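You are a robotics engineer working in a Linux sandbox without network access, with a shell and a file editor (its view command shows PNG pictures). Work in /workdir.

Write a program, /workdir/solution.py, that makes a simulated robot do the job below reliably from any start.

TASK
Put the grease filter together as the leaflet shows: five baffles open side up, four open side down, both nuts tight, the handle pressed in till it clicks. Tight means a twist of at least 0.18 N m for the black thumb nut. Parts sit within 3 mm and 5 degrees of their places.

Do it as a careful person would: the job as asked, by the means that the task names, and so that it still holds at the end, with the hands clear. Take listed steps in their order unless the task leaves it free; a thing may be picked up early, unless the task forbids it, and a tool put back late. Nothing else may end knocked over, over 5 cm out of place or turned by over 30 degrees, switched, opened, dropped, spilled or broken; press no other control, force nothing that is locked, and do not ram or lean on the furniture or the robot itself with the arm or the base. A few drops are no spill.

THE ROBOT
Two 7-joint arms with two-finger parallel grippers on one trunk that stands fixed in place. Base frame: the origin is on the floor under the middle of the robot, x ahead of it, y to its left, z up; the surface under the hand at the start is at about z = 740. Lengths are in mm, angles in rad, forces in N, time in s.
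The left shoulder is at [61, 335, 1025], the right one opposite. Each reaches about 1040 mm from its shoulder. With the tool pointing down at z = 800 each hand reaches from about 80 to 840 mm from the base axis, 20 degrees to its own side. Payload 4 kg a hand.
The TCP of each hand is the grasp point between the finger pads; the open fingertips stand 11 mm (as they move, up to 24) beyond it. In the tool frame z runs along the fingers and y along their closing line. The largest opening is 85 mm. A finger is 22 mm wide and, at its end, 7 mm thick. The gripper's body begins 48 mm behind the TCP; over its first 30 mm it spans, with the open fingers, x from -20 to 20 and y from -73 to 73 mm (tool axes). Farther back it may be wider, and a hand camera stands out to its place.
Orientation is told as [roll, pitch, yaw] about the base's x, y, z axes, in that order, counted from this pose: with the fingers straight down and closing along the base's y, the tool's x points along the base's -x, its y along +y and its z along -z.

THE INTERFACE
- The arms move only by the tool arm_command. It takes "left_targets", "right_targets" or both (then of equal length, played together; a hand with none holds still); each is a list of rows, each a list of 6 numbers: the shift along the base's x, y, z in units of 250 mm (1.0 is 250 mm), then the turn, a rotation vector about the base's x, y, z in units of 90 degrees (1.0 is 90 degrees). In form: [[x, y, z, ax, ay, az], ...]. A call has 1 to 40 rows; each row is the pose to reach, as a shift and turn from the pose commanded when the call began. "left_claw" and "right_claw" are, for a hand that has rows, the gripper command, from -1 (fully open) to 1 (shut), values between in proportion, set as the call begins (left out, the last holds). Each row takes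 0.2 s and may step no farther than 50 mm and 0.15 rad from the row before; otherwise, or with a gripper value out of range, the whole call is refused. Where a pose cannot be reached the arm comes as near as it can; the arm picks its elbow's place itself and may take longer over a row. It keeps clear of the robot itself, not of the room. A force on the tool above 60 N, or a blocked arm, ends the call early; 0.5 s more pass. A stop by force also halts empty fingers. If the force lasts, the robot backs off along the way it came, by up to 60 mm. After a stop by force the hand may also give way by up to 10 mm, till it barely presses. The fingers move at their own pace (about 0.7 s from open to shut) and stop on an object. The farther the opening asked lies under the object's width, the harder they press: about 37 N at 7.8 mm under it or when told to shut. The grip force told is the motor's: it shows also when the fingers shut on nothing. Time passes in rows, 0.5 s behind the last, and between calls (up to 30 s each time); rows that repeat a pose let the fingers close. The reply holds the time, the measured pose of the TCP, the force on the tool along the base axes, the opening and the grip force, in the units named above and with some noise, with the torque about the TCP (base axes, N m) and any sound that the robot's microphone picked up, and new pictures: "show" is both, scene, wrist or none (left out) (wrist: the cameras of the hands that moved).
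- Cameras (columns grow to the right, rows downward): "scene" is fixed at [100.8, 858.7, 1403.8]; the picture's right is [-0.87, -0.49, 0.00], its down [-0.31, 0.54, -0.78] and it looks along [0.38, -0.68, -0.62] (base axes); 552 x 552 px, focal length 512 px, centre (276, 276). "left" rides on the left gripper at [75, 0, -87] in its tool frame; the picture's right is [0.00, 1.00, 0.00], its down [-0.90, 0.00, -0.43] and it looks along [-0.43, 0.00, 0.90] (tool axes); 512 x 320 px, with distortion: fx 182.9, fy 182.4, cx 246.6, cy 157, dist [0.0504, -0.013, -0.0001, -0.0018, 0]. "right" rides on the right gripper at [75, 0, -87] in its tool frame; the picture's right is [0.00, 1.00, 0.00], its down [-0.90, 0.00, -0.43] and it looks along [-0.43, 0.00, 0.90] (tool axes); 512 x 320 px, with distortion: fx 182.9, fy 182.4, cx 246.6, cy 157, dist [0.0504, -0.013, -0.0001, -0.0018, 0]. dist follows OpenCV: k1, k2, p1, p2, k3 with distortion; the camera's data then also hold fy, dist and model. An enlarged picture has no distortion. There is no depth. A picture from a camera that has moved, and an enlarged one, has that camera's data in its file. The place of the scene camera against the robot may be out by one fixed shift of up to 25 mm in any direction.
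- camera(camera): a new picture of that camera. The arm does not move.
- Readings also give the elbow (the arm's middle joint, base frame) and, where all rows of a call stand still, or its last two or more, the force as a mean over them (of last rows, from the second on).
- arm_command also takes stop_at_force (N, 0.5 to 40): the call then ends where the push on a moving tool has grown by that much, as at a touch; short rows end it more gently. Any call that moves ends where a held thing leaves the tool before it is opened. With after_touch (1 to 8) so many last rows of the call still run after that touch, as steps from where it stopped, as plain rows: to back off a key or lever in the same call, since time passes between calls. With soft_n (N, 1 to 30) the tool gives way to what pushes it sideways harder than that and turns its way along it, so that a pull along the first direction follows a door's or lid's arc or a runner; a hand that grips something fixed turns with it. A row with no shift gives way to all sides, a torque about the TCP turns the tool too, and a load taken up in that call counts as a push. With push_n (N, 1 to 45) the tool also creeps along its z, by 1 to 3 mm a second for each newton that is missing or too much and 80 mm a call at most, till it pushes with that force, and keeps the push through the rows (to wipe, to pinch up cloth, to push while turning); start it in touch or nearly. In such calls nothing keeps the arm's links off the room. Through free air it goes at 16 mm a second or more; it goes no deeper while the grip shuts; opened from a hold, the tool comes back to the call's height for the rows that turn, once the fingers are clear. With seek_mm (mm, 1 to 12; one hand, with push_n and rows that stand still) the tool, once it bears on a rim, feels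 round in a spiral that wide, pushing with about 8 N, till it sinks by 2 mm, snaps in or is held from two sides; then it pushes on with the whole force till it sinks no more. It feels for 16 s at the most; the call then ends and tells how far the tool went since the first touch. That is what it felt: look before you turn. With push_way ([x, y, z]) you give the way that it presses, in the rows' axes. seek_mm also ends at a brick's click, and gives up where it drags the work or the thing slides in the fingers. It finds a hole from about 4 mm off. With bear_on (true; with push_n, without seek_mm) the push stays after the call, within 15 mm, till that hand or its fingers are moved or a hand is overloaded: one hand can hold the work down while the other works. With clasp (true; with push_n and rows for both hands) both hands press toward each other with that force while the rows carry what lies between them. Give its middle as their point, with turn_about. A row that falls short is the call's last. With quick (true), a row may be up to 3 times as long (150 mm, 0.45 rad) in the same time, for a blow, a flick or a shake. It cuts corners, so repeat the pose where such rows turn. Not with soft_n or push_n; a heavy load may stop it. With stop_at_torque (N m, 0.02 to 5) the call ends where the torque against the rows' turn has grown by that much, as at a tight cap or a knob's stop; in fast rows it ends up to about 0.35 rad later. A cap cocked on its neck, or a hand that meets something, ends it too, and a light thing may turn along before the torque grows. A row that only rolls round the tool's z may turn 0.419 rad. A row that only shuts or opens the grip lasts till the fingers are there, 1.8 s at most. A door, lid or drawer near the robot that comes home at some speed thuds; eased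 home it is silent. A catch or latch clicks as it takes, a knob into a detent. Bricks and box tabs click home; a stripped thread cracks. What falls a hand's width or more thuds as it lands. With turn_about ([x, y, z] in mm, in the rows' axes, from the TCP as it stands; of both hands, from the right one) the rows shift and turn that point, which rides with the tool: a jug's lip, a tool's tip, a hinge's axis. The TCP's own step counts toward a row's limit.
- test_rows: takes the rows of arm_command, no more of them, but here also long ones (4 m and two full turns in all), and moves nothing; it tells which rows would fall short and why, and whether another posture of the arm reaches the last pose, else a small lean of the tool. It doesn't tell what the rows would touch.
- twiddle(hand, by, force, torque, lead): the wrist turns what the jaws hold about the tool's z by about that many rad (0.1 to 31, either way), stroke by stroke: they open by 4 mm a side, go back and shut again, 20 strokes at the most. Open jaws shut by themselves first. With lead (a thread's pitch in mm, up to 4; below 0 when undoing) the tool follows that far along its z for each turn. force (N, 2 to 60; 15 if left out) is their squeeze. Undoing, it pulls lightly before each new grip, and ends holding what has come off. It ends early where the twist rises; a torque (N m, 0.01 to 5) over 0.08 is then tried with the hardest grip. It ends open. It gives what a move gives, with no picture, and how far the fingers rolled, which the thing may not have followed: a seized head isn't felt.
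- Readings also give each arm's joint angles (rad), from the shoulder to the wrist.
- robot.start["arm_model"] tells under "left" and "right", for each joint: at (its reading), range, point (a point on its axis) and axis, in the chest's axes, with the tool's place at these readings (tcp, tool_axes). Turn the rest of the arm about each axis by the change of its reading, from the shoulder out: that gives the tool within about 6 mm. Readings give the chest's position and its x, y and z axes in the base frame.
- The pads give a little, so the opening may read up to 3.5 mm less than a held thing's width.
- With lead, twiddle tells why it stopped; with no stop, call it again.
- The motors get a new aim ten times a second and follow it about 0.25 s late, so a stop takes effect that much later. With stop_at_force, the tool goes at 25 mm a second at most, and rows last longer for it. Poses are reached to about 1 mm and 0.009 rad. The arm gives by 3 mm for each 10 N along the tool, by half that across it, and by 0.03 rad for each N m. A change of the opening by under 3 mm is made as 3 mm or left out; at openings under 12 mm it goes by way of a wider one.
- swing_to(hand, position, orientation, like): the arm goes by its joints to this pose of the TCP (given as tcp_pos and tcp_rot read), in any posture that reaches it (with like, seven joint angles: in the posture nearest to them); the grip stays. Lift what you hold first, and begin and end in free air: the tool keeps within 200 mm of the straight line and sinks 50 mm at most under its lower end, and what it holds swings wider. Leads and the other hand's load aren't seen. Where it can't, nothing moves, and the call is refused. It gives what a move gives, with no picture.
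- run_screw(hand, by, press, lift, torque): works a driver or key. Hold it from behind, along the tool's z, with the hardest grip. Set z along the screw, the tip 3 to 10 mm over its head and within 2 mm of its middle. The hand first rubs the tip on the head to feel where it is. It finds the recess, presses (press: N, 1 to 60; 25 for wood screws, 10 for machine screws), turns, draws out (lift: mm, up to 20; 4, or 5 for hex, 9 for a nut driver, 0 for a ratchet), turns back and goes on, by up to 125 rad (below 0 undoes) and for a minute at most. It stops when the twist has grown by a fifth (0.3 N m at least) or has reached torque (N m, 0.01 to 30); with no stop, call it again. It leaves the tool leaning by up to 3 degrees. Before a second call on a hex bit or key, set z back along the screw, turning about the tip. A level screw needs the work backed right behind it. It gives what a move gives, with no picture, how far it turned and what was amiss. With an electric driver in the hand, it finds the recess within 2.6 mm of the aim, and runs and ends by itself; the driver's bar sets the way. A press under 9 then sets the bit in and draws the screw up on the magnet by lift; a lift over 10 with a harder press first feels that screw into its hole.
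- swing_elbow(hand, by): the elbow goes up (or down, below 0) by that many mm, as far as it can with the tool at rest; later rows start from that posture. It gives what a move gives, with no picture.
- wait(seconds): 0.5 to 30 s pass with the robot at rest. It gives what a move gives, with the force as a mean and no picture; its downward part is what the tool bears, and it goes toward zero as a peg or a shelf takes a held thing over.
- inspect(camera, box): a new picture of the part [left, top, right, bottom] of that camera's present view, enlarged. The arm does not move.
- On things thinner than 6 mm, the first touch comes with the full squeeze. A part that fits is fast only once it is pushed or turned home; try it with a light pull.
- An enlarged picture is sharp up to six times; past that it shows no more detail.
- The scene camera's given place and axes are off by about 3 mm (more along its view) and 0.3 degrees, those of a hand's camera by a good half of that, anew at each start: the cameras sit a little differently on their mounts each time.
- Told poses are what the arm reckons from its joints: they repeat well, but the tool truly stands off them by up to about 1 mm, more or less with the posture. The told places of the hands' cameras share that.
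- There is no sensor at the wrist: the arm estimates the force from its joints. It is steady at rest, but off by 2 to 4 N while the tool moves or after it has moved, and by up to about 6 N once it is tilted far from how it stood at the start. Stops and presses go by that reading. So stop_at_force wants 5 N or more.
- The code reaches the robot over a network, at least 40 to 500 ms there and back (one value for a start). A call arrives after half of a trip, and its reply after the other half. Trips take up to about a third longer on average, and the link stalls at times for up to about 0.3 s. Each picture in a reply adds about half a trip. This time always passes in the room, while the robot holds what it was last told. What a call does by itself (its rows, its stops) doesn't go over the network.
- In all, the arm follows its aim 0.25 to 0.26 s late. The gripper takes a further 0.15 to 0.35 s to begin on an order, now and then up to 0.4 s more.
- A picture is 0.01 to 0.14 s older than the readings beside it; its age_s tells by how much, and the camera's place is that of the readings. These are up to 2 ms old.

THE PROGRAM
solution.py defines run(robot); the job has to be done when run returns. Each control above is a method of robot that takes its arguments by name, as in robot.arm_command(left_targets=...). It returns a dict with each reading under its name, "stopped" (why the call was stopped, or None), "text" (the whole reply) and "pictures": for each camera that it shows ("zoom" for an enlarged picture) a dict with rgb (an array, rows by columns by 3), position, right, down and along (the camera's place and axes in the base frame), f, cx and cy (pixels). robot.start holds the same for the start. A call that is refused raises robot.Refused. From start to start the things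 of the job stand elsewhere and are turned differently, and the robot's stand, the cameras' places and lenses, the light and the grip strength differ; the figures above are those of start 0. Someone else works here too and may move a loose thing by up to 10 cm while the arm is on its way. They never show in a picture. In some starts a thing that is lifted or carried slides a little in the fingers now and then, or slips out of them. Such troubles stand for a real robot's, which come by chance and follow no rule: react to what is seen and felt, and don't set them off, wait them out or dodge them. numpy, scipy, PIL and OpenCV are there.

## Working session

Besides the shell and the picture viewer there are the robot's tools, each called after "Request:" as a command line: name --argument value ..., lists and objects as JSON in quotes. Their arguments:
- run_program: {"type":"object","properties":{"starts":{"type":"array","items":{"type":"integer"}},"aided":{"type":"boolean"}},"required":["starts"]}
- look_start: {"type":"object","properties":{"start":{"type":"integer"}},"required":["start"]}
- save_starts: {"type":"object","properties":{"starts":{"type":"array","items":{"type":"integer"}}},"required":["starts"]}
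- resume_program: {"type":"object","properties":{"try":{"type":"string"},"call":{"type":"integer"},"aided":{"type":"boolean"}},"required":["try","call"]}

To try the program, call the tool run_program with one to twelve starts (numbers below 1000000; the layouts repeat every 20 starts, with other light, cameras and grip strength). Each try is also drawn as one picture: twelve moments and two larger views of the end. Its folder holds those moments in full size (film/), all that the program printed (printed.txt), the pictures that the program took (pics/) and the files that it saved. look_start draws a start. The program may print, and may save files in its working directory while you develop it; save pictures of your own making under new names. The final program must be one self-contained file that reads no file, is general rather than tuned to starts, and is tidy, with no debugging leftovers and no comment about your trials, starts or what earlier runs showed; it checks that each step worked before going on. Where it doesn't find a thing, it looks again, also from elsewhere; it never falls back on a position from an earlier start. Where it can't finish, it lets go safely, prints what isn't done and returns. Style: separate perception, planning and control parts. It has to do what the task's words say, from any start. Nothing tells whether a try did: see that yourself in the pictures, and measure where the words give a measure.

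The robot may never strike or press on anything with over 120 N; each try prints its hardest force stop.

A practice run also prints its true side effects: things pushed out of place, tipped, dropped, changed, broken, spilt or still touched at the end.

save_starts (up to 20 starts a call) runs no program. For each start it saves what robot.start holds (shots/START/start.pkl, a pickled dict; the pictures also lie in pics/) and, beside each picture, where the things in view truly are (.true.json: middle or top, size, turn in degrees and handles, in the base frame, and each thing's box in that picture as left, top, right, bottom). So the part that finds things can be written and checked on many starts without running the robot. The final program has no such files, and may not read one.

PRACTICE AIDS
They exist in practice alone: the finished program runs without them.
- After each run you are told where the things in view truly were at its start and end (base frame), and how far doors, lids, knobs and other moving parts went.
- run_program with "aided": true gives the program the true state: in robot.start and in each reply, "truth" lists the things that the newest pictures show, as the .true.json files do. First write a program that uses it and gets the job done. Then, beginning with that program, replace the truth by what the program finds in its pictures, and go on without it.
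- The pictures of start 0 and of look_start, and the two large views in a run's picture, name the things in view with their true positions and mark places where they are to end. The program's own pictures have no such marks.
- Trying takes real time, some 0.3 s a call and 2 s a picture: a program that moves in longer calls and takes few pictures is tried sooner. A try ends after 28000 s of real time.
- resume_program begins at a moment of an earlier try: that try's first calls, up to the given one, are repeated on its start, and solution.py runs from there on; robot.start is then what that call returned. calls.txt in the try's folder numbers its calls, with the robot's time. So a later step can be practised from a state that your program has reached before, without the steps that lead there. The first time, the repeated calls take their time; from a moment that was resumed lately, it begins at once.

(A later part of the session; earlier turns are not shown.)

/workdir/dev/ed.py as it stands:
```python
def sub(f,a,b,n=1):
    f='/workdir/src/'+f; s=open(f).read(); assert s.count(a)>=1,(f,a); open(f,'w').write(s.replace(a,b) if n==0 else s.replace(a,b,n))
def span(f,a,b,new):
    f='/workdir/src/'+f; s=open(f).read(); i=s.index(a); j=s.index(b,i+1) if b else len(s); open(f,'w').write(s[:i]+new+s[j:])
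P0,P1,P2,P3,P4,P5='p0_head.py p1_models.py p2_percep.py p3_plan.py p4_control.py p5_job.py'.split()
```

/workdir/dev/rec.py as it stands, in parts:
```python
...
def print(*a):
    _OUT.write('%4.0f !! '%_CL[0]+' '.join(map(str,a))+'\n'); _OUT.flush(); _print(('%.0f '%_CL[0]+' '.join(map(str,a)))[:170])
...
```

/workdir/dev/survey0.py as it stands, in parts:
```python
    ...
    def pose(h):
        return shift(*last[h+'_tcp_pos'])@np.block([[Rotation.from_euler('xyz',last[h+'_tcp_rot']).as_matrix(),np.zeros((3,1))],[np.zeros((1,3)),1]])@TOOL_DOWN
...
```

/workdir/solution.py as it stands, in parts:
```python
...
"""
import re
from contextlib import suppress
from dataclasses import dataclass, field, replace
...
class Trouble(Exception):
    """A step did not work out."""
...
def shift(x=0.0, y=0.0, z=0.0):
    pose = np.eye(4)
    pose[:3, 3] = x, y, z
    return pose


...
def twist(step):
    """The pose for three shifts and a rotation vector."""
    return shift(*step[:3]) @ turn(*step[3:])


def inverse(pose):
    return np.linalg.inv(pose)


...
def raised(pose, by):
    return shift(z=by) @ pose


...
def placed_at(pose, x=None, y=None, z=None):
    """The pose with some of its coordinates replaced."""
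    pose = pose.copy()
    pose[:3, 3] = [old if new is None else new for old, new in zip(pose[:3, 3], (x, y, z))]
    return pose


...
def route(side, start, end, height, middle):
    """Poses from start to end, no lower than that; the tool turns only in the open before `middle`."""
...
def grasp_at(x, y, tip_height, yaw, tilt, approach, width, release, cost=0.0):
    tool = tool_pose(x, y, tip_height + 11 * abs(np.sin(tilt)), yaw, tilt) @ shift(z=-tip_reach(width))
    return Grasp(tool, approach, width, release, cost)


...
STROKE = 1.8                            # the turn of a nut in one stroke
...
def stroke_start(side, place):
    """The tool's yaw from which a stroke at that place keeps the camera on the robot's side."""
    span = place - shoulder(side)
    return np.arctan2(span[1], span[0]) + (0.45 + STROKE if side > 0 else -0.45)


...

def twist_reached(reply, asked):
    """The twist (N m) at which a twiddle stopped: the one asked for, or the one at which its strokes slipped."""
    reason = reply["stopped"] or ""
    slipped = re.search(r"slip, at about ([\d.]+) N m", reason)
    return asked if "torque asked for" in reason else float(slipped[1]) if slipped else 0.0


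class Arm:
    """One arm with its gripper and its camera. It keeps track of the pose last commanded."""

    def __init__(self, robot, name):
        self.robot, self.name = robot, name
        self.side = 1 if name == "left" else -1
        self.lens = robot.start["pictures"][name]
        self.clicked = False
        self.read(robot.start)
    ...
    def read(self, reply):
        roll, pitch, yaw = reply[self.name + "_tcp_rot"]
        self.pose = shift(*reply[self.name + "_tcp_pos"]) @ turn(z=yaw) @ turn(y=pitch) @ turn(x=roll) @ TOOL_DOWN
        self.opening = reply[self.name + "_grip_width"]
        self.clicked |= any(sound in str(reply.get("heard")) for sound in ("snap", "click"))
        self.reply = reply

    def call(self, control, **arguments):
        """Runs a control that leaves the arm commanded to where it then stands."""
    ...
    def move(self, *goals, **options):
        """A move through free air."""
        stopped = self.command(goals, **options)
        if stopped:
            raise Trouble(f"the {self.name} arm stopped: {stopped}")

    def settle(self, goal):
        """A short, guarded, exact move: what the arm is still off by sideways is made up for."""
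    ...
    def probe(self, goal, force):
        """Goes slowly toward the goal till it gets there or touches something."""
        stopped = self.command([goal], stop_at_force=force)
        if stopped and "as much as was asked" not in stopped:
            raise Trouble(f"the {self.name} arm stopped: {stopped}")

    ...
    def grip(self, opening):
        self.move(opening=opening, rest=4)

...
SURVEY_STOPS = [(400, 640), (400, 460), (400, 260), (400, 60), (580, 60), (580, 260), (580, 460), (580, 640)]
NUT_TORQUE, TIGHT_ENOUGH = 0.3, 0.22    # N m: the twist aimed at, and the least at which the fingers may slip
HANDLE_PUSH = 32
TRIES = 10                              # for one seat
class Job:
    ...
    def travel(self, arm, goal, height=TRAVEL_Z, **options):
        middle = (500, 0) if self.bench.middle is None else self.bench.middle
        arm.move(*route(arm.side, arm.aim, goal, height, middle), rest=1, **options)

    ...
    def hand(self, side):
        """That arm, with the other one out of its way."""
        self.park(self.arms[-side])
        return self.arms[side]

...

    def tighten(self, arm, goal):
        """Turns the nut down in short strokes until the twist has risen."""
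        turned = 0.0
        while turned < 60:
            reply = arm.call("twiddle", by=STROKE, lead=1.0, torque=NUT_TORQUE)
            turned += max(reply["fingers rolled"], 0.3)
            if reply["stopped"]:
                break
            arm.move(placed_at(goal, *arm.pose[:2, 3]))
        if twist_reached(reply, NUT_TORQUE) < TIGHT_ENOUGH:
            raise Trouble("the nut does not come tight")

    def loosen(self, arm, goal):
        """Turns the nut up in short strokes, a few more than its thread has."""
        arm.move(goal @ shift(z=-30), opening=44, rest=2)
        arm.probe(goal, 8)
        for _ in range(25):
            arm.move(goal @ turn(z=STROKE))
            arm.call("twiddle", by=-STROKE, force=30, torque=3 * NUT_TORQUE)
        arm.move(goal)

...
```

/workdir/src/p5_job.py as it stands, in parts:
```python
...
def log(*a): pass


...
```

Request:
resume_program --try "035_start78" --call 623 --aided true

```text
start 78: the program crashed; ended at 1747 s after 76 calls; force stops 0; side effects: none; picture: runs/039_start78/film.png
truly, at the start (base frame, mm): 
truly, at the end (base frame, mm): filter frame middle [446.0, 57.0, 768.0], turned 1.0 degrees; steel baffle middle [347.0, 55.0, 752.0], turned -179.0 degrees; steel baffle middle [547.0, 59.0, 752.0], turned -179.0 degrees; steel baffle middle [396.0, 56.0, 752.0], turned -179.0 degrees; steel baffle middle [447.0, 57.0, 752.0], turned 1.0 degrees; steel baffle middle [497.0, 59.0, 752.0], turned 1.0 degrees; steel baffle middle [371.0, 55.0, 761.0], turned 1.0 degrees; steel baffle middle [521.0, 58.0, 761.0], turned -179.0 degrees; steel baffle middle [421.0, 56.0, 761.0], turned -179.0 degrees; steel baffle middle [471.0, 59.0, 761.0], turned -179.0 degrees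; clamp bar middle [446.0, 57.0, 777.0], turned 1.0 degrees; black thumb nut middle [319.0, 54.0, 790.0], turned -54.0 degrees; black thumb nut middle [572.0, 60.0, 790.0], turned -147.0 degrees; black filter handle middle [446.0, 57.0, 794.0], turned -179.0 degrees; leaflet middle [794.0, 53.0, 873.0], turned -99.0 degrees; long black divider middle [422.0, -600.0, 768.0], turned -90.0 degrees
Traceback (most recent call last):
  File "solution.py", line 1888, in run
    job.tighten(arm, tool)
    ~~~~~~~~~~~^^^^^^^^^^^
  File "solution.py", line 1661, in tighten
    raise Trouble("the nut does not come tight")
<run_path>.Trouble: the nut does not come tight
```

```bash
cd /workdir && cat > dev/x_slip.py <<'E'

def run(robot):
    robot.start.setdefault("pictures", {})
    for name in ("left", "right"):
        robot.start["pictures"].update(robot.camera(camera=name)["pictures"])
    job = Job(robot); arm = job.arms[1]
    def yaw_of(x):
        for cam in ("left", "scene"):
            r = robot.camera(camera=cam)
            hit = [t["yaw"] for t in r.get("truth", []) if "nut" in t["name"] and abs(t["centre"][0] - x) < 20]
            if hit: return hit[0]
    for x, y, qs in ((574.3, 61, (0.6, 0.6, 0.6, 0.5, 0.5)), (320.3, 54, (0.45, 0.45, 0.5, 0.5, 0.5))):
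        tool = shift(x, y, 782.4) @ grasp_at(0, 0, 3, stroke_start(1, np.array([x, y, 800.0])), 0, 40, 27.5, 38).tool
        arm.move(*route(1, arm.aim, raised(tool, 80), 900, (448, 58)), rest=1, opening=44)
        arm.settle(raised(tool, 30)); arm.probe(tool, 8)
        for q in qs:
            r = arm.call("twiddle", by=STROKE, lead=1.0, torque=q)
            extra = {k: v for k, v in r.items() if not k.startswith(("left", "right", "chest")) and k not in ("text", "pictures", "truth", "clock")}
            print(q, yaw_of(x), extra)
            arm.move(placed_at(tool, *arm.pose[:2, 3]))
        arm.grip(44); arm.move(placed_at(arm.aim, z=arm.aim[2, 3] + 80))
E
cat dev/solution_039.py dev/x_slip.py > solution.py && python3 -m py_compile solution.py
```

```text
(no output)
```

Request:
resume_program --try "035_start78" --call 623 --aided true

```text
start 78: the program ran to its end; ended at 1462 s after 43 calls; force stops 0; side effects: none; picture: runs/040_start78/film.png
truly, at the start (base frame, mm): 
truly, at the end (base frame, mm): filter frame middle [447.0, 58.0, 768.0], turned 1.0 degrees; steel baffle middle [348.0, 56.0, 752.0], turned -179.0 degrees; steel baffle middle [548.0, 60.0, 752.0], turned -179.0 degrees; steel baffle middle [397.0, 56.0, 752.0], turned -179.0 degrees; steel baffle middle [448.0, 58.0, 752.0], turned 1.0 degrees; steel baffle middle [498.0, 59.0, 752.0], turned 1.0 degrees; steel baffle middle [372.0, 55.0, 761.0], turned 1.0 degrees; steel baffle middle [523.0, 59.0, 761.0], turned -179.0 degrees; steel baffle middle [422.0, 57.0, 761.0], turned -179.0 degrees; steel baffle middle [472.0, 59.0, 761.0], turned -179.0 degrees; clamp bar middle [448.0, 58.0, 777.0], turned 1.0 degrees; black thumb nut middle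 [320.0, 55.0, 790.0], turned -68.0 degrees; black thumb nut middle [574.0, 61.0, 790.0], turned -130.0 degrees; black filter handle middle [448.0, 58.0, 794.0], turned -179.0 degrees; long black divider middle [422.0, -600.0, 768.0], turned -90.0 degrees; short white divider middle [474.0, -600.0, 768.0], turned 90.0 degrees
0.6 -125.0 {'stopped': None, 'fingers rolled': 1.798, 'strokes': 2}
0.6 -126.0 {'stopped': None, 'fingers rolled': 1.798, 'strokes': 2}
0.6 -127.0 {'stopped': None, 'fingers rolled': 1.798, 'strokes': 2}
0.5 -129.0 {'stopped': None, 'fingers rolled': 1.798, 'strokes': 3}
0.5 -130.0 {'stopped': None, 'fingers rolled': 1.798, 'strokes': 3}
0.45 -64.0 {'stopped': None, 'fingers rolled': 1.798, 'strokes': 3}
0.45 -65.0 {'stopped': 'the twist at the wrist rose to the torque asked for', 'fingers rolled': 0.017, 'strokes': 2}
0.5 -66.0 {'stopped': None, 'fingers rolled': 1.798, 'strokes': 3}
0.5 -67.0 {'stopped': None, 'fingers rolled': 1.798, 'strokes': 2}
0.5 -68.0 {'stopped': None, 'fingers rolled': 1.798, 'strokes': 2}
```

```bash
cd /workdir && python3 - <<'E'
exec(open('/workdir/dev/ed.py').read())
sub(P0,"import re\n","")
span(P4,"def twist_reached","class Arm:","")
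sub(P5,"NUT_TORQUE, TIGHT_ENOUGH = 0.3, 0.22    # N m: the twist aimed at, and the least at which the fingers may slip\n","NUT_TORQUE, TIGHT_ENOUGH = 0.3, 0.23    # N m: the twist aimed at, and the least that is accepted\n")
span(P5,"    def tighten(","    def loosen(",'''    def tighten(self, arm, goal):
        """Turns the nut down in short strokes. If the fingers slip first, it has to bear a smaller twist."""
        for torque, strokes in ((NUT_TORQUE, 33), (TIGHT_ENOUGH, 1)):
            for _ in range(strokes):
                stopped = arm.call("twiddle", by=STROKE, lead=1.0, torque=torque)["stopped"]
                if "torque asked for" in (stopped or ""):
                    log("tightened", arm, torque, inverse(goal) @ arm.pose, arm.pose[:2, 3] - goal[:2, 3])
                    return
                arm.move(placed_at(goal, *arm.pose[:2, 3]))
                if stopped:
                    break
        raise Trouble("the nut does not come tight")

''')
E
python3 dev/clean.py && cp solution.py dev/solution_041.py && diff dev/solution_034.py solution.py; cat > dev/x_slip.py <<'E'

def run(robot):
    global NUT_TORQUE
    NUT_TORQUE = 0.6
    robot.start.setdefault("pictures", {})
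    for name in ("left", "right"):
        robot.start["pictures"].update(robot.camera(camera=name)["pictures"])
    job = Job(robot); arm = job.arms[1]
    x, y = 574.3, 61
    tool = shift(x, y, 782.4) @ grasp_at(0, 0, 3, stroke_start(1, np.array([x, y, 800.0])), 0, 40, 27.5, 38).tool
    arm.move(*route(1, arm.aim, raised(tool, 80), 900, (448, 58)), rest=1, opening=44)
    arm.settle(raised(tool, 30)); arm.probe(tool, 8)
    job.tighten(arm, tool)
    print("accepted:", arm.reply["stopped"], arm.reply["fingers rolled"])
    arm.grip(44); arm.move(placed_at(arm.aim, z=arm.aim[2, 3] + 80))
E
cat dev/solution_041.py dev/x_slip.py > solution.py && python3 -m py_compile solution.py
```

```text
unused in __init__ {'layers'}
never used run
1868 lines
1412c1412,1413
< NUT_TORQUE, HANDLE_PUSH = 0.3, 32
---
> NUT_TORQUE, TIGHT_ENOUGH = 0.3, 0.23    # N m: the twist aimed at, and the least that is accepted
> HANDLE_PUSH = 32
1643,1652c1644,1653
<         """Turns the nut down in short strokes until the twist has risen."""
<         turned = 0.0
<         while turned < 60:
<             reply = arm.call("twiddle", by=STROKE, lead=1.0, torque=NUT_TORQUE)
<             turned += max(reply["fingers rolled"], 0.3)
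<             if reply["stopped"]:
<                 break
<             arm.move(placed_at(goal, *arm.pose[:2, 3]))
<         if "torque asked for" not in (reply["stopped"] or ""):
<             raise Trouble("the nut does not come tight")
---
>         """Turns the nut down in short strokes. If the fingers slip first, it has to bear a smaller twist."""
>         for torque, strokes in ((NUT_TORQUE, 33), (TIGHT_ENOUGH, 1)):
>             for _ in range(strokes):
>                 stopped = arm.call("twiddle", by=STROKE, lead=1.0, torque=torque)["stopped"]
>                 if "torque asked for" in (stopped or ""):
>                     return
>                 arm.move(placed_at(goal, *arm.pose[:2, 3]))
>                 if stopped:
>                     break
>         raise Trouble("the nut does not come tight")
```

Request:
resume_program --try "035_start78" --call 623 --aided true

```text
start 78: the program ran to its end; ended at 1745 s after 76 calls; force stops 0; side effects: none; picture: runs/041_start78/film.png
truly, at the start (base frame, mm): 
truly, at the end (base frame, mm): filter frame middle [448.0, 58.0, 768.0], turned 1.0 degrees; steel baffle middle [348.0, 56.0, 752.0], turned -179.0 degrees; steel baffle middle [548.0, 60.0, 752.0], turned -179.0 degrees; steel baffle middle [397.0, 56.0, 752.0], turned -179.0 degrees; steel baffle middle [448.0, 57.0, 752.0], turned 1.0 degrees; steel baffle middle [498.0, 59.0, 752.0], turned 1.0 degrees; steel baffle middle [373.0, 55.0, 761.0], turned 1.0 degrees; steel baffle middle [523.0, 58.0, 761.0], turned -179.0 degrees; steel baffle middle [423.0, 56.0, 761.0], turned -179.0 degrees; steel baffle middle [473.0, 59.0, 761.0], turned -179.0 degrees; clamp bar middle [448.0, 58.0, 777.0],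 turned 1.0 degrees; black thumb nut middle [321.0, 54.0, 790.0], turned -54.0 degrees; black thumb nut middle [575.0, 61.0, 790.0], turned -146.0 degrees; black filter handle middle [448.0, 58.0, 794.0], turned -179.0 degrees; leaflet middle [794.0, 53.0, 873.0], turned -99.0 degrees; long black divider middle [422.0, -600.0, 768.0], turned -90.0 degrees
accepted: the twist at the wrist rose to the torque asked for 0.384
```

```bash
cd /workdir && cp dev/solution_041.py solution.py && python3 -m py_compile solution.py && grep -n -i "truth\|open(\|pickle\|\blog(\|start [0-9]\|trial" solution.py; tail -12 solution.py
```

```text
            self.park(arm)


def run(robot):
    job = Job(robot)
    for part in (job.assemble, job.finish):
        try:
            part()
        except Trouble as trouble:
            print(f"Given up: {trouble}")
    missing = [step.name for step in job.steps if step.seats or (step.part is HANDLE and not job.clicked)]
    print("Not done: " + "; ".join(missing) if missing else "The filter is assembled.")
```

Request:
run_program --starts '[5104,6105,7106,8107,9108,10109,11110,12111,13112,14113,15114,16115]' --aided false

```text
start 5104: the program ran to its end; ended at 1159 s after 549 calls; force stops 0; side effects: none; picture: runs/042_start5104/film.png
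truly, at the start (base frame, mm): filter frame middle [662.0, 115.0, 768.0], turned -3.0 degrees; steel baffle middle [670.0, 273.0, 749.0], turned -93.0 degrees; steel baffle middle [673.0, 338.0, 749.0], turned -91.0 degrees; steel baffle middle [665.0, 392.0, 749.0], turned -90.0 degrees; steel baffle middle [622.0, 452.0, 749.0], turned -89.0 degrees; steel baffle middle [730.0, 556.0, 749.0], turned 119.0 degrees; steel baffle middle [611.0, -72.0, 749.0], turned -97.0 degrees; steel baffle middle [642.0, -159.0, 749.0], turned -89.0 degrees; steel baffle middle [721.0, -238.0, 749.0], turned -76.0 degrees; steel baffle middle [630.0, -332.0, 749.0], turned -79.0 degrees; clamp bar middle [486.0, 365.0, 746.0], turned 91.0 degrees; black thumb nut middle [441.0, 31.0, 747.0], turned -84.0 degrees; black thumb nut middle [427.0, -296.0, 747.0], turned -113.0 degrees; black filter handle middle [435.0, -178.0, 747.0], turned 78.0 degrees; handle block middle [500.0, -250.0, 747.0], turned -90.0 degrees
truly, at the end (base frame, mm): filter frame middle [517.0, 41.0, 768.0], turned -2.0 degrees; steel baffle middle [417.0, 44.0, 752.0], turned 178.0 degrees; steel baffle middle [618.0, 39.0, 752.0], turned 178.0 degrees; steel baffle middle [568.0, 40.0, 752.0], turned 178.0 degrees; steel baffle middle [518.0, 40.0, 752.0], turned -2.0 degrees; steel baffle middle [467.0, 42.0, 752.0], turned 178.0 degrees; steel baffle middle [593.0, 40.0, 761.0], turned 178.0 degrees; steel baffle middle [543.0, 40.0, 761.0], turned 178.0 degrees; steel baffle middle [493.0, 42.0, 761.0], turned -1.0 degrees; steel baffle middle [442.0, 44.0, 761.0], turned 179.0 degrees; clamp bar middle [517.0, 41.0, 777.0], turned 179.0 degrees; black thumb nut middle [390.0, 44.0, 790.0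], turned -110.0 degrees; black thumb nut middle [644.0, 37.0, 790.0], turned -119.0 degrees; black filter handle middle [517.0, 41.0, 794.0], turned 178.0 degrees; green marker middle [485.0, -670.0, 756.0], turned -90.0 degrees; long black divider middle [572.0, -600.0, 768.0], turned -90.0 degrees
The filter is assembled.

start 6105: the program ran to its end; ended at 1220 s after 512 calls; force stops 0; side effects: none; picture: runs/042_start6105/film.png
truly, at the start (base frame, mm): 
truly, at the end (base frame, mm): filter frame middle [579.0, -93.0, 768.0], turned -5.0 degrees; steel baffle middle [680.0, -101.0, 752.0], turned 175.0 degrees; steel baffle middle [480.0, -83.0, 752.0], turned -5.0 degrees; steel baffle middle [530.0, -88.0, 752.0], turned 175.0 degrees; steel baffle middle [630.0, -97.0, 752.0], turned 175.0 degrees; steel baffle middle [580.0, -93.0, 752.0], turned -5.0 degrees; steel baffle middle [655.0, -99.0, 761.0], turned -5.0 degrees; steel baffle middle [555.0, -91.0, 761.0], turned -5.0 degrees; steel baffle middle [605.0, -94.0, 761.0], turned -5.0 degrees; steel baffle middle [505.0, -87.0, 761.0], turned -5.0 degrees; clamp bar middle [580.0, -92.0, 777.0], turned 175.0 degrees; black thumb nut middle [453.0, -81.0, 790.0], turned 153.0 degrees; black thumb nut middle [706.0, -104.0, 790.0], turned -50.0 degrees; black filter handle middle [580.0, -92.0, 794.0], turned 175.0 degrees; handle block middle [376.0, -407.0, 747.0], turned -110.0 degrees; rinse aid box middle [645.0, 585.0, 825.0], turned -90.0 degrees
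The filter is assembled.

start 7106: the program ran to its end; ended at 1129 s after 535 calls; force stops 0; side effects: none; picture: runs/042_start7106/film.png
truly, at the start (base frame, mm): 
truly, at the end (base frame, mm): filter frame middle [504.0, 79.0, 768.0], turned 92.0 degrees; steel baffle middle [507.0, -21.0, 752.0], turned -88.0 degrees; steel baffle middle [500.0, 178.0, 752.0], turned -88.0 degrees; steel baffle middle [506.0, 28.0, 752.0], turned -88.0 degrees; steel baffle middle [504.0, 78.0, 752.0], turned -88.0 degrees; steel baffle middle [502.0, 129.0, 752.0], turned 92.0 degrees; steel baffle middle [500.0, 154.0, 761.0], turned -88.0 degrees; steel baffle middle [506.0, 4.0, 761.0], turned -88.0 degrees; steel baffle middle [503.0, 104.0, 761.0], turned -88.0 degrees; steel baffle middle [505.0, 54.0, 761.0], turned -88.0 degrees; clamp bar middle [504.0, 79.0, 777.0], turned -88.0 degrees; black thumb nut middle [499.0, 206.0, 790.0], turned 78.0 degrees; black thumb nut middle [508.0, -48.0, 790.0], turned 29.0 degrees; black filter handle middle [504.0, 79.0, 794.0], turned 92.0 degrees; short white divider middle [424.0, -600.0, 768.0], turned 90.0 degrees; long black divider middle [372.0, -600.0, 768.0], turned -90.0 degrees
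The filter is assembled.

start 8107: the program ran to its end; ended at 1313 s after 639 calls; force stops 0; side effects: none; picture: runs/042_start8107/film.png
truly, at the start (base frame, mm): 
truly, at the end (base frame, mm): filter frame middle [558.0, 29.0, 768.0], turned -90.0 degrees; steel baffle middle [559.0, -71.0, 752.0], turned -90.0 degrees; steel baffle middle [557.0, 128.0, 752.0], turned -90.0 degrees; steel baffle middle [557.0, -22.0, 752.0], turned -90.0 degrees; steel baffle middle [558.0, 79.0, 752.0], turned 90.0 degrees; steel baffle middle [557.0, 29.0, 752.0], turned 90.0 degrees; steel baffle middle [557.0, 104.0, 761.0], turned -90.0 degrees; steel baffle middle [558.0, -47.0, 761.0], turned -90.0 degrees; steel baffle middle [558.0, 55.0, 761.0], turned -90.0 degrees; steel baffle middle [558.0, 4.0, 761.0], turned 90.0 degrees; clamp bar middle [557.0, 29.0, 777.0], turned 90.0 degrees; black thumb nut middle [557.0, 156.0, 790.0], turned 64.0 degrees; black thumb nut middle [558.0, -98.0, 790.0], turned 40.0 degrees; black filter handle middle [557.0, 29.0, 794.0], turned 90.0 degrees; long black divider middle [472.0, -650.0, 768.0], turned -90.0 degrees; short white divider middle [524.0, -650.0, 768.0], turned 90.0 degrees
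Setback with the inner baffles, open side up: the baffle, open side up does not sit in the fingers as it should
Setback with the baffles, open side down: the right arm stopped: stopped in row 8 (right hand): the held thing left the tool; the commanded pose is now the measured one
The filter is assembled.

start 9108: the program ran to its end; ended at 1213 s after 541 calls; force stops 0; side effects: none; picture: runs/042_start9108/film.png
truly, at the start (base frame, mm): filter frame middle [546.0, 77.0, 768.0], turned -84.0 degrees; steel baffle middle [566.0, 270.0, 749.0], turned -86.0 degrees; steel baffle middle [565.0, 330.0, 749.0], turned -90.0 degrees; steel baffle middle [558.0, 389.0, 749.0], turned -93.0 degrees; steel baffle middle [580.0, 454.0, 749.0], turned -89.0 degrees; steel baffle middle [593.0, 613.0, 749.0], turned 72.0 degrees; steel baffle middle [514.0, -110.0, 749.0], turned -89.0 degrees; steel baffle middle [595.0, -163.0, 749.0], turned -90.0 degrees; steel baffle middle [617.0, -245.0, 749.0], turned -89.0 degrees; steel baffle middle [534.0, -361.0, 749.0], turned -90.0 degrees; clamp bar middle [392.0, 389.0, 746.0], turned -78.0 degrees; black thumb nut middle [357.0, 142.0, 747.0], turned -143.0 degrees; black thumb nut middle [351.0, -151.0, 747.0], turned -164.0 degrees; black filter handle middle [362.0, 2.0, 747.0], turned -145.0 degrees; handle block middle [400.0, -250.0, 747.0], turned -90.0 degrees
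truly, at the end (base frame, mm): filter frame middle [543.0, 75.0, 768.0], turned -84.0 degrees; steel baffle middle [534.0, 175.0, 752.0], turned -84.0 degrees; steel baffle middle [548.0, 25.0, 752.0], turned -84.0 degrees; steel baffle middle [554.0, -25.0, 752.0], turned -84.0 degrees; steel baffle middle [543.0, 74.0, 752.0], turned -84.0 degrees; steel baffle middle [538.0, 125.0, 752.0], turned 96.0 degrees; steel baffle middle [546.0, 50.0, 761.0], turned -84.0 degrees; steel baffle middle [536.0, 150.0, 761.0], turned -84.0 degrees; steel baffle middle [550.0, 0.0, 761.0], turned -84.0 degrees; steel baffle middle [540.0, 100.0, 761.0], turned -84.0 degrees; clamp bar middle [543.0, 76.0, 777.0], turned -84.0 degrees; black thumb nut middle [531.0, 202.0, 790.0], turned -166.0 degrees; black thumb nut middle [556.0, -51.0, 790.0], turned 172.0 degrees; black filter handle middle [543.0, 76.0, 794.0], turned 96.0 degrees; long black divider middle [472.0, -600.0, 768.0], turned -90.0 degrees; short white divider middle [524.0, -600.0, 768.0], turned 90.0 degrees
The filter is assembled.

start 10109: the program ran to its end; ended at 1099 s after 528 calls; force stops 0; side effects: none; picture: runs/042_start10109/film.png
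truly, at the start (base frame, mm): filter frame middle [486.0, 23.0, 768.0], turned -92.0 degrees; steel baffle middle [339.0, 209.0, 749.0], turned -98.0 degrees; steel baffle middle [449.0, 283.0, 749.0], turned -87.0 degrees; steel baffle middle [350.0, 519.0, 749.0], turned -178.0 degrees; steel baffle middle [508.0, 405.0, 749.0], turned 89.0 degrees; steel baffle middle [551.0, 508.0, 749.0], turned -103.0 degrees; steel baffle middle [534.0, -160.0, 749.0], turned -95.0 degrees; steel baffle middle [468.0, -246.0, 749.0], turned -92.0 degrees; steel baffle middle [461.0, -311.0, 749.0], turned -90.0 degrees; steel baffle middle [465.0, -369.0, 749.0], turned -90.0 degrees; clamp bar middle [237.0, 396.0, 746.0], turned -88.0 degrees; black thumb nut middle [479.0, 202.0, 747.0], turned 117.0 degrees; black thumb nut middle [288.0, 68.0, 747.0], turned -109.0 degrees; black filter handle middle [432.0, -443.0, 747.0], turned 172.0 degrees; leaflet middle [714.0, 146.0, 873.0], turned -90.0 degrees; handle block middle [300.0, -300.0, 747.0], turned -90.0 degrees
truly, at the end (base frame, mm): filter frame middle [484.0, 22.0, 768.0], turned -92.0 degrees; steel baffle middle [482.0, -79.0, 752.0], turned -92.0 degrees; steel baffle middle [486.0, 122.0, 752.0], turned -92.0 degrees; steel baffle middle [486.0, 73.0, 752.0], turned -92.0 degrees; steel baffle middle [483.0, -29.0, 752.0], turned 88.0 degrees; steel baffle middle [484.0, 21.0, 752.0], turned -92.0 degrees; steel baffle middle [486.0, 97.0, 761.0], turned -92.0 degrees; steel baffle middle [481.0, -53.0, 761.0], turned -92.0 degrees; steel baffle middle [484.0, 48.0, 761.0], turned -92.0 degrees; steel baffle middle [484.0, -3.0, 761.0], turned -92.0 degrees; clamp bar middle [485.0, 22.0, 777.0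], turned -91.0 degrees; black thumb nut middle [487.0, 149.0, 790.0], turned 80.0 degrees; black thumb nut middle [480.0, -105.0, 790.0], turned -132.0 degrees; black filter handle middle [485.0, 22.0, 794.0], turned 88.0 degrees; rinse aid box middle [545.0, 685.0, 825.0], turned -90.0 degrees; short white divider middle [424.0, -650.0, 768.0], turned 90.0 degrees
The filter is assembled.

start 11110: the program ran to its end; ended at 1463 s after 645 calls; force stops 0; side effects: none; picture: runs/042_start11110/film.png
truly, at the start (base frame, mm): filter frame middle [663.0, 54.0, 768.0], turned -90.0 degrees; steel baffle middle [764.0, 226.0, 749.0], turned -90.0 degrees; steel baffle middle [727.0, 299.0, 749.0], turned -83.0 degrees; steel baffle middle [669.0, 393.0, 749.0], turned -85.0 degrees; steel baffle middle [666.0, 461.0, 749.0], turned -94.0 degrees; steel baffle middle [605.0, 638.0, 749.0], turned -169.0 degrees; steel baffle middle [655.0, -129.0, 749.0], turned -89.0 degrees; steel baffle middle [665.0, -183.0, 749.0], turned -90.0 degrees; steel baffle middle [664.0, -245.0, 749.0], turned -96.0 degrees; steel baffle middle [617.0, -354.0, 749.0], turned -93.0 degrees; clamp bar middle [483.0, 449.0, 746.0], turned -111.0 degrees; black thumb nut middle [513.0, 141.0, 747.0], turned -35.0 degrees; black thumb nut middle [452.0, -316.0, 747.0], turned 93.0 degrees; black filter handle middle [429.0, -239.0, 747.0], turned 83.0 degrees; handle block middle [500.0, -250.0, 747.0], turned -90.0 degrees; long black divider middle [572.0, -600.0, 768.0], turned -90.0 degrees
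truly, at the end (base frame, mm): filter frame middle [660.0, 54.0, 768.0], turned -90.0 degrees; steel baffle middle [660.0, -46.0, 752.0], turned -90.0 degrees; steel baffle middle [660.0, 3.0, 752.0], turned -90.0 degrees; steel baffle middle [659.0, 154.0, 752.0], turned -90.0 degrees; steel baffle middle [660.0, 53.0, 752.0], turned -90.0 degrees; steel baffle middle [660.0, 104.0, 752.0], turned -90.0 degrees; steel baffle middle [659.0, 30.0, 761.0], turned -90.0 degrees; steel baffle middle [661.0, 80.0, 761.0], turned -90.0 degrees; steel baffle middle [659.0, 129.0, 761.0], turned -90.0 degrees; steel baffle middle [660.0, -21.0, 761.0], turned 90.0 degrees; clamp bar middle [659.0, 54.0, 777.0], turned -90.0 degrees; black thumb nut middle [660.0, 181.0, 790.0], turned -100.0 degrees; black thumb nut middle [659.0, -73.0, 790.0], turned 82.0 degrees; black filter handle middle [659.0, 54.0, 794.0], turned 90.0 degrees; green marker middle [485.0, -670.0, 756.0], turned -90.0 degrees; long black divider middle [572.0, -600.0, 768.0], turned -90.0 degrees
Setback with the baffles, open side down: the right arm stopped: stopped in row 3 (right hand): the held thing left the tool; the commanded pose is now the measured one
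Setback with the baffles, open side down: the right arm stopped: stopped in row 3 (right hand): the held thing left the tool; the commanded pose is now the measured one
The filter is assembled.

start 12111: the program ran to its end; ended at 1195 s after 546 calls; force stops 0; side effects: none; picture: runs/042_start12111/film.png
truly, at the start (base frame, mm): 
truly, at the end (base frame, mm): filter frame middle [523.0, -80.0, 768.0], turned 80.0 degrees; steel baffle middle [506.0, -179.0, 752.0], turned -100.0 degrees; steel baffle middle [542.0, 20.0, 752.0], turned -100.0 degrees; steel baffle middle [514.0, -130.0, 752.0], turned -100.0 degrees; steel baffle middle [524.0, -81.0, 752.0], turned -100.0 degrees; steel baffle middle [532.0, -31.0, 752.0], turned -100.0 degrees; steel baffle middle [527.0, -55.0, 761.0], turned -100.0 degrees; steel baffle middle [537.0, -6.0, 761.0], turned -100.0 degrees; steel baffle middle [510.0, -154.0, 761.0], turned -100.0 degrees; steel baffle middle [519.0, -105.0, 761.0], turned -101.0 degrees; clamp bar middle [523.0, -80.0, 777.0], turned -100.0 degrees; black thumb nut middle [501.0, -205.0, 790.0], turned -136.0 degrees; black thumb nut middle [546.0, 45.0, 790.0], turned -62.0 degrees; black filter handle middle [523.0, -80.0, 794.0], turned 80.0 degrees; rinse aid box middle [594.0, 585.0, 825.0], turned -90.0 degrees; handle block middle [350.0, -400.0, 747.0], turned -90.0 degrees
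The filter is assembled.

start 13112: the program ran to its end; ended at 1267 s after 570 calls; force stops 0; side effects: none; picture: runs/042_start13112/film.png
truly, at the start (base frame, mm): filter frame middle [502.0, -25.0, 768.0], turned -92.0 degrees; steel baffle middle [543.0, 165.0, 749.0], turned -90.0 degrees; steel baffle middle [534.0, 234.0, 749.0], turned -93.0 degrees; steel baffle middle [515.0, 292.0, 749.0], turned -90.0 degrees; steel baffle middle [511.0, 358.0, 749.0], turned -91.0 degrees; steel baffle middle [481.0, 468.0, 749.0], turned 49.0 degrees; steel baffle middle [503.0, -217.0, 749.0], turned -98.0 degrees; steel baffle middle [485.0, -288.0, 749.0], turned -92.0 degrees; steel baffle middle [502.0, -355.0, 749.0], turned -96.0 degrees; steel baffle middle [421.0, -450.0, 749.0], turned -94.0 degrees; clamp bar middle [314.0, 248.0, 746.0], turned -109.0 degrees; black thumb nut middle [337.0, -51.0, 747.0], turned 27.0 degrees; black thumb nut middle [309.0, 16.0, 747.0], turned 133.0 degrees; black filter handle middle [308.0, -137.0, 747.0], turned 142.0 degrees; handle block middle [350.0, -350.0, 747.0], turned -90.0 degrees; leaflet middle [807.0, -47.0, 873.0], turned -94.0 degrees
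truly, at the end (base frame, mm): filter frame middle [499.0, -26.0, 768.0], turned -92.0 degrees; steel baffle middle [496.0, -126.0, 752.0], turned -92.0 degrees; steel baffle middle [503.0, 75.0, 752.0], turned -92.0 degrees; steel baffle middle [497.0, -76.0, 752.0], turned -92.0 degrees; steel baffle middle [498.0, -25.0, 752.0], turned -92.0 degrees; steel baffle middle [501.0, 24.0, 752.0], turned 88.0 degrees; steel baffle middle [497.0, -50.0, 761.0], turned -92.0 degrees; steel baffle middle [502.0, 50.0, 761.0], turned -92.0 degrees; steel baffle middle [497.0, -101.0, 761.0], turned -92.0 degrees; steel baffle middle [500.0, 0.0, 761.0], turned -92.0 degrees; clamp bar middle [499.0, -26.0, 777.0], turned -92.0 degrees; black thumb nut middle [494.0, -152.0, 790.0], turned -2.0 degrees; black thumb nut middle [503.0, 101.0, 790.0], turned 105.0 degrees; black filter handle middle [499.0, -26.0, 794.0], turned 88.0 degrees; rinse aid box middle [594.0, 635.0, 825.0], turned -90.0 degrees; long black divider middle [422.0, -700.0, 768.0], turned -90.0 degrees
Setback with the baffles, open side down: the fingers met something on their way to the baffle, open side down
The filter is assembled.

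start 14113: the program ran to its end; ended at 1178 s after 578 calls; force stops 0; side effects: none; picture: runs/042_start14113/film.png
truly, at the start (base frame, mm): 
truly, at the end (base frame, mm): filter frame middle [542.0, 124.0, 768.0], turned 165.0 degrees; steel baffle middle [640.0, 97.0, 752.0], turned -15.0 degrees; steel baffle middle [446.0, 149.0, 752.0], turned -15.0 degrees; steel baffle middle [592.0, 110.0, 752.0], turned -15.0 degrees; steel baffle middle [493.0, 136.0, 752.0], turned -15.0 degrees; steel baffle middle [543.0, 123.0, 752.0], turned 165.0 degrees; steel baffle middle [469.0, 142.0, 761.0], turned -15.0 degrees; steel baffle middle [615.0, 103.0, 761.0], turned -15.0 degrees; steel baffle middle [566.0, 117.0, 761.0], turned -15.0 degrees; steel baffle middle [518.0, 130.0, 761.0], turned -15.0 degrees; clamp bar middle [542.0, 123.0, 777.0], turned -15.0 degrees; black thumb nut middle [420.0, 157.0, 790.0], turned 135.0 degrees; black thumb nut middle [665.0, 91.0, 790.0], turned 78.0 degrees; black filter handle middle [542.0, 123.0, 794.0], turned -15.0 degrees; long black divider middle [472.0, -550.0, 768.0], turned -90.0 degrees; green marker middle [385.0, -620.0, 756.0], turned -90.0 degrees
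Setback with the clamp bar: the left arm stopped: stopped in row 3 (left hand): the held thing left the tool; the commanded pose is now the measured one
The filter is assembled.

start 15114: the program ran to its end; ended at 1370 s after 523 calls; force stops 0; side effects: none; picture: runs/042_start15114/film.png
truly, at the start (base frame, mm): 
truly, at the end (base frame, mm): filter frame middle [605.0, 196.0, 768.0], turned -4.0 degrees; steel baffle middle [706.0, 187.0, 752.0], turned -4.0 degrees; steel baffle middle [505.0, 203.0, 752.0], turned -4.0 degrees; steel baffle middle [656.0, 191.0, 752.0], turned -4.0 degrees; steel baffle middle [606.0, 195.0, 752.0], turned 176.0 degrees; steel baffle middle [555.0, 199.0, 752.0], turned -4.0 degrees; steel baffle middle [580.0, 197.0, 761.0], turned -5.0 degrees; steel baffle middle [681.0, 189.0, 761.0], turned 176.0 degrees; steel baffle middle [631.0, 193.0, 761.0], turned -4.0 degrees; steel baffle middle [530.0, 201.0, 761.0], turned 176.0 degrees; clamp bar middle [605.0, 195.0, 777.0], turned 175.0 degrees; black thumb nut middle [479.0, 205.0, 790.0], turned 57.0 degrees; black thumb nut middle [732.0, 186.0, 790.0], turned 109.0 degrees; black filter handle middle [605.0, 195.0, 794.0], turned 176.0 degrees; long black divider middle [522.0, -600.0, 768.0], turned -90.0 degrees; green marker middle [435.0, -670.0, 756.0], turned -90.0 degrees
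The filter is assembled.

start 16115: the program ran to its end; ended at 1177 s after 574 calls; force stops 0; side effects: none; picture: runs/042_start16115/film.png
truly, at the start (base frame, mm): filter frame middle [425.0, 112.0, 768.0], turned -91.0 degrees; steel baffle middle [444.0, 292.0, 749.0], turned 91.0 degrees; steel baffle middle [505.0, 363.0, 749.0], turned -87.0 degrees; steel baffle middle [516.0, 476.0, 749.0], turned -89.0 degrees; steel baffle middle [392.0, 614.0, 749.0], turned 178.0 degrees; steel baffle middle [644.0, 633.0, 749.0], turned -78.0 degrees; steel baffle middle [465.0, -65.0, 749.0], turned -90.0 degrees; steel baffle middle [436.0, -135.0, 749.0], turned -99.0 degrees; steel baffle middle [501.0, -208.0, 749.0], turned -90.0 degrees; steel baffle middle [442.0, -276.0, 749.0], turned -86.0 degrees; clamp bar middle [253.0, 513.0, 746.0], turned 88.0 degrees; black thumb nut middle [260.0, -106.0, 747.0], turned 100.0 degrees; black thumb nut middle [432.0, -377.0, 747.0], turned 169.0 degrees; black filter handle middle [299.0, -336.0, 747.0], turned -74.0 degrees; leaflet middle [732.0, 211.0, 873.0], turned -95.0 degrees; handle block middle [300.0, -200.0, 747.0], turned -90.0 degrees
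truly, at the end (base frame, mm): filter frame middle [423.0, 111.0, 768.0], turned -91.0 degrees; steel baffle middle [421.0, 10.0, 752.0], turned 89.0 degrees; steel baffle middle [424.0, 210.0, 752.0], turned -91.0 degrees; steel baffle middle [422.0, 60.0, 752.0], turned -91.0 degrees; steel baffle middle [424.0, 160.0, 752.0], turned 89.0 degrees; steel baffle middle [422.0, 110.0, 752.0], turned -91.0 degrees; steel baffle middle [423.0, 85.0, 761.0], turned -91.0 degrees; steel baffle middle [425.0, 187.0, 761.0], turned -91.0 degrees; steel baffle middle [422.0, 35.0, 761.0], turned -91.0 degrees; steel baffle middle [424.0, 137.0, 761.0], turned -91.0 degrees; clamp bar middle [422.0, 111.0, 777.0], turned 89.0 degrees; black thumb nut middle [425.0, 238.0, 790.0], turned 76.0 degrees; black thumb nut middle [421.0, -16.0, 790.0], turned -152.0 degrees; black filter handle middle [422.0, 111.0, 794.0], turned 89.0 degrees; short white divider middle [424.0, -550.0, 768.0], turned 90.0 degrees; long black divider middle [372.0, -550.0, 768.0], turned -90.0 degrees
Setback with the inner baffles, open side up: the grip is not as wide as the baffle, open side up
The filter is assembled.
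```

```bash
cd /workdir && for r in 034_start64 042_start5104 035_start73 042_start14113 035_start75 042_start16115; do echo -n "$r strokes per nut: "; awk '/twiddle/{if($1-l>4&&n){printf "%d ",n;n=0} n++; l=$1} END{print n, " last call", $1}' runs/$r/calls.txt; done
cat > dev/x_check.py <<'E'

def run(robot):
    robot.start.setdefault("pictures", {})
    truth = []
    for name in ("left", "right", "scene"):
        r = robot.camera(camera=name); robot.start["pictures"].update(r["pictures"]); truth += r.get("truth", [])
    job = Job(robot)
    nuts = {tuple(t["centre"][:2]) for t in truth if "nut" in t["name"]}
    job.bench.middle = np.mean(list(nuts), axis=0)
    def yaw_of(x, y):
        for cam in ("left", "right", "scene"):
            hit = [t["yaw"] for t in robot.camera(camera=cam).get("truth", []) if "nut" in t["name"] and np.hypot(t["centre"][0] - x, t["centre"][1] - y) < 20]
            if hit: return hit[0]
    for x, y in nuts:
        arm = job.hand(1 if y > 0 else -1)
        tool = shift(x, y, 782.4) @ grasp_at(0, 0, 3, stroke_start(arm.side, np.array([x, y, 800.0])), 0, 40, 27.5, 38).tool
        job.travel(arm, raised(tool, 80), 900, opening=44)
        out = [yaw_of(x, y)]
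        arm.settle(raised(tool, 30)); arm.probe(tool, 8)
        for q in (0.2, 0.5):
            r = arm.call("twiddle", by=STROKE, torque=q); out.append((q, yaw_of(x, y), r["fingers rolled"]))
            arm.move(tool)
        print("nut", x, y, "yaw, then (limit, yaw, rolled):", out)
        arm.grip(44); arm.move(placed_at(arm.aim, z=arm.aim[2, 3] + 80))
E
cat dev/solution_041.py dev/x_check.py > solution.py && python3 -m py_compile solution.py
```

```text
034_start64 strokes per nut: 22 23  last call 541
042_start5104 strokes per nut: 22 22  last call 549
035_start73 strokes per nut: 22 22  last call 657
042_start14113 strokes per nut: 22 22  last call 578
035_start75 strokes per nut: 22 22  last call 591
042_start16115 strokes per nut: 21 22  last call 574
```

Request:
resume_program --try "042_start5104" --call 549 --aided true

```text
start 5104: the program ran to its end; ended at 1235 s after 30 calls; force stops 0; side effects: none; picture: runs/043_start5104/film.png
truly, at the start (base frame, mm): filter frame middle [662.0, 115.0, 768.0], turned -3.0 degrees; steel baffle middle [670.0, 273.0, 749.0], turned -93.0 degrees; steel baffle middle [673.0, 338.0, 749.0], turned -91.0 degrees; steel baffle middle [665.0, 392.0, 749.0], turned -90.0 degrees; steel baffle middle [622.0, 452.0, 749.0], turned -89.0 degrees; steel baffle middle [730.0, 556.0, 749.0], turned 119.0 degrees; steel baffle middle [611.0, -72.0, 749.0], turned -97.0 degrees; steel baffle middle [642.0, -159.0, 749.0], turned -89.0 degrees; steel baffle middle [721.0, -238.0, 749.0], turned -76.0 degrees; steel baffle middle [630.0, -332.0, 749.0], turned -79.0 degrees; clamp bar middle [486.0, 365.0, 746.0], turned 91.0 degrees; black thumb nut middle [441.0, 31.0, 747.0], turned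 -84.0 degrees; black thumb nut middle [427.0, -296.0, 747.0], turned -113.0 degrees; black filter handle middle [435.0, -178.0, 747.0], turned 78.0 degrees; handle block middle [500.0, -250.0, 747.0], turned -90.0 degrees
truly, at the end (base frame, mm): filter frame middle [517.0, 41.0, 768.0], turned -2.0 degrees; steel baffle middle [417.0, 44.0, 752.0], turned 178.0 degrees; steel baffle middle [618.0, 39.0, 752.0], turned 178.0 degrees; steel baffle middle [568.0, 40.0, 752.0], turned 178.0 degrees; steel baffle middle [518.0, 40.0, 752.0], turned -2.0 degrees; steel baffle middle [467.0, 42.0, 752.0], turned 178.0 degrees; steel baffle middle [593.0, 40.0, 761.0], turned 178.0 degrees; steel baffle middle [543.0, 40.0, 761.0], turned 178.0 degrees; steel baffle middle [492.0, 42.0, 761.0], turned -1.0 degrees; steel baffle middle [442.0, 44.0, 761.0], turned 179.0 degrees; clamp bar middle [517.0, 41.0, 777.0], turned 179.0 degrees; black thumb nut middle [644.0, 37.0, 790.0], turned -123.0 degrees; black filter handle middle [517.0, 41.0, 794.0], turned 178.0 degrees; leaflet middle [955.0, 95.0, 873.0], turned -96.0 degrees; green marker middle [485.0, -670.0, 756.0], turned -90.0 degrees; long black divider middle [572.0, -600.0, 768.0], turned -90.0 degrees
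nut 390.0 44.0 yaw, then (limit, yaw, rolled): [-110.0, (0.2, -109.0, 0.035), (0.5, -124.0, 0.297)]
nut 644.0 37.0 yaw, then (limit, yaw, rolled): [-119.0, (0.2, -122.0, 0.0), (0.5, -123.0, 1.798)]
```

Request:
resume_program --try "042_start16115" --call 574 --aided true

```text
start 16115: the program ran to its end; ended at 1262 s after 32 calls; force stops 0; side effects: none; picture: runs/044_start16115/film.png
truly, at the start (base frame, mm): filter frame middle [425.0, 112.0, 768.0], turned -91.0 degrees; steel baffle middle [444.0, 292.0, 749.0], turned 91.0 degrees; steel baffle middle [505.0, 363.0, 749.0], turned -87.0 degrees; steel baffle middle [516.0, 476.0, 749.0], turned -89.0 degrees; steel baffle middle [392.0, 614.0, 749.0], turned 178.0 degrees; steel baffle middle [644.0, 633.0, 749.0], turned -78.0 degrees; steel baffle middle [465.0, -65.0, 749.0], turned -90.0 degrees; steel baffle middle [436.0, -135.0, 749.0], turned -99.0 degrees; steel baffle middle [501.0, -208.0, 749.0], turned -90.0 degrees; steel baffle middle [442.0, -276.0, 749.0], turned -86.0 degrees; clamp bar middle [253.0, 513.0, 746.0], turned 88.0 degrees; black thumb nut middle [260.0, -106.0, 747.0], turned 100.0 degrees; black thumb nut middle [432.0, -377.0, 747.0], turned 169.0 degrees; black filter handle middle [299.0, -336.0, 747.0], turned -74.0 degrees; leaflet middle [732.0, 211.0, 873.0], turned -95.0 degrees; handle block middle [300.0, -200.0, 747.0], turned -90.0 degrees
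truly, at the end (base frame, mm): filter frame middle [423.0, 111.0, 768.0], turned -91.0 degrees; steel baffle middle [421.0, 10.0, 752.0], turned 89.0 degrees; steel baffle middle [424.0, 210.0, 752.0], turned -91.0 degrees; steel baffle middle [424.0, 160.0, 752.0], turned 89.0 degrees; steel baffle middle [422.0, 110.0, 752.0], turned -91.0 degrees; steel baffle middle [422.0, 85.0, 761.0], turned -91.0 degrees; steel baffle middle [424.0, 187.0, 761.0], turned -91.0 degrees; steel baffle middle [422.0, 35.0, 761.0], turned -91.0 degrees; steel baffle middle [423.0, 137.0, 761.0], turned -91.0 degrees; clamp bar middle [422.0, 111.0, 777.0], turned 89.0 degrees; black thumb nut middle [425.0, 238.0, 790.0], turned 63.0 degrees; black thumb nut middle [421.0, -16.0, 790.0], turned -168.0 degrees; black filter handle middle [422.0, 111.0, 794.0], turned 89.0 degrees; short white divider middle [424.0, -550.0, 768.0], turned 90.0 degrees; long black divider middle [372.0, -550.0, 768.0], turned -90.0 degrees; long black divider middle [476.0, -550.0, 768.0], turned -90.0 degrees
nut 421.0 -16.0 yaw, then (limit, yaw, rolled): [-152.0, (0.2, -151.0, 0.035), (0.5, -168.0, 0.297)]
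nut 425.0 238.0 yaw, then (limit, yaw, rolled): [76.0, (0.2, 68.0, 0.017), (0.5, 63.0, 0.017)]
```

Request:
resume_program --try "042_start14113" --call 578 --aided true

```text
start 14113: the program ran to its end; ended at 1260 s after 31 calls; force stops 0; side effects: none; picture: runs/045_start14113/film.png
truly, at the start (base frame, mm): 
truly, at the end (base frame, mm): filter frame middle [543.0, 124.0, 768.0], turned 165.0 degrees; steel baffle middle [640.0, 97.0, 752.0], turned -15.0 degrees; steel baffle middle [446.0, 149.0, 752.0], turned -15.0 degrees; steel baffle middle [592.0, 110.0, 752.0], turned -15.0 degrees; steel baffle middle [494.0, 136.0, 752.0], turned -15.0 degrees; steel baffle middle [470.0, 142.0, 761.0], turned -15.0 degrees; steel baffle middle [615.0, 103.0, 761.0], turned -15.0 degrees; steel baffle middle [567.0, 117.0, 761.0], turned -15.0 degrees; steel baffle middle [519.0, 130.0, 761.0], turned -15.0 degrees; clamp bar middle [543.0, 123.0, 777.0], turned -15.0 degrees; black thumb nut middle [420.0, 157.0, 790.0], turned 118.0 degrees; black thumb nut middle [665.0, 91.0, 790.0], turned 71.0 degrees; black filter handle middle [543.0, 123.0, 794.0], turned -15.0 degrees; leaflet middle [871.0, 21.0, 873.0], turned -90.0 degrees; long black divider middle [472.0, -550.0, 768.0], turned -90.0 degrees; green marker middle [385.0, -620.0, 756.0], turned -90.0 degrees
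nut 420.0 157.0 yaw, then (limit, yaw, rolled): [135.0, (0.2, 139.0, 0.035), (0.5, 118.0, 0.471)]
nut 665.0 91.0 yaw, then (limit, yaw, rolled): [78.0, (0.2, 82.0, 0.0), (0.5, 71.0, 0.279)]
```

```bash
cd /workdir && cp dev/solution_041.py solution.py && cmp solution.py runs/042_start5104/solution.py && echo same
```

```text
same
```

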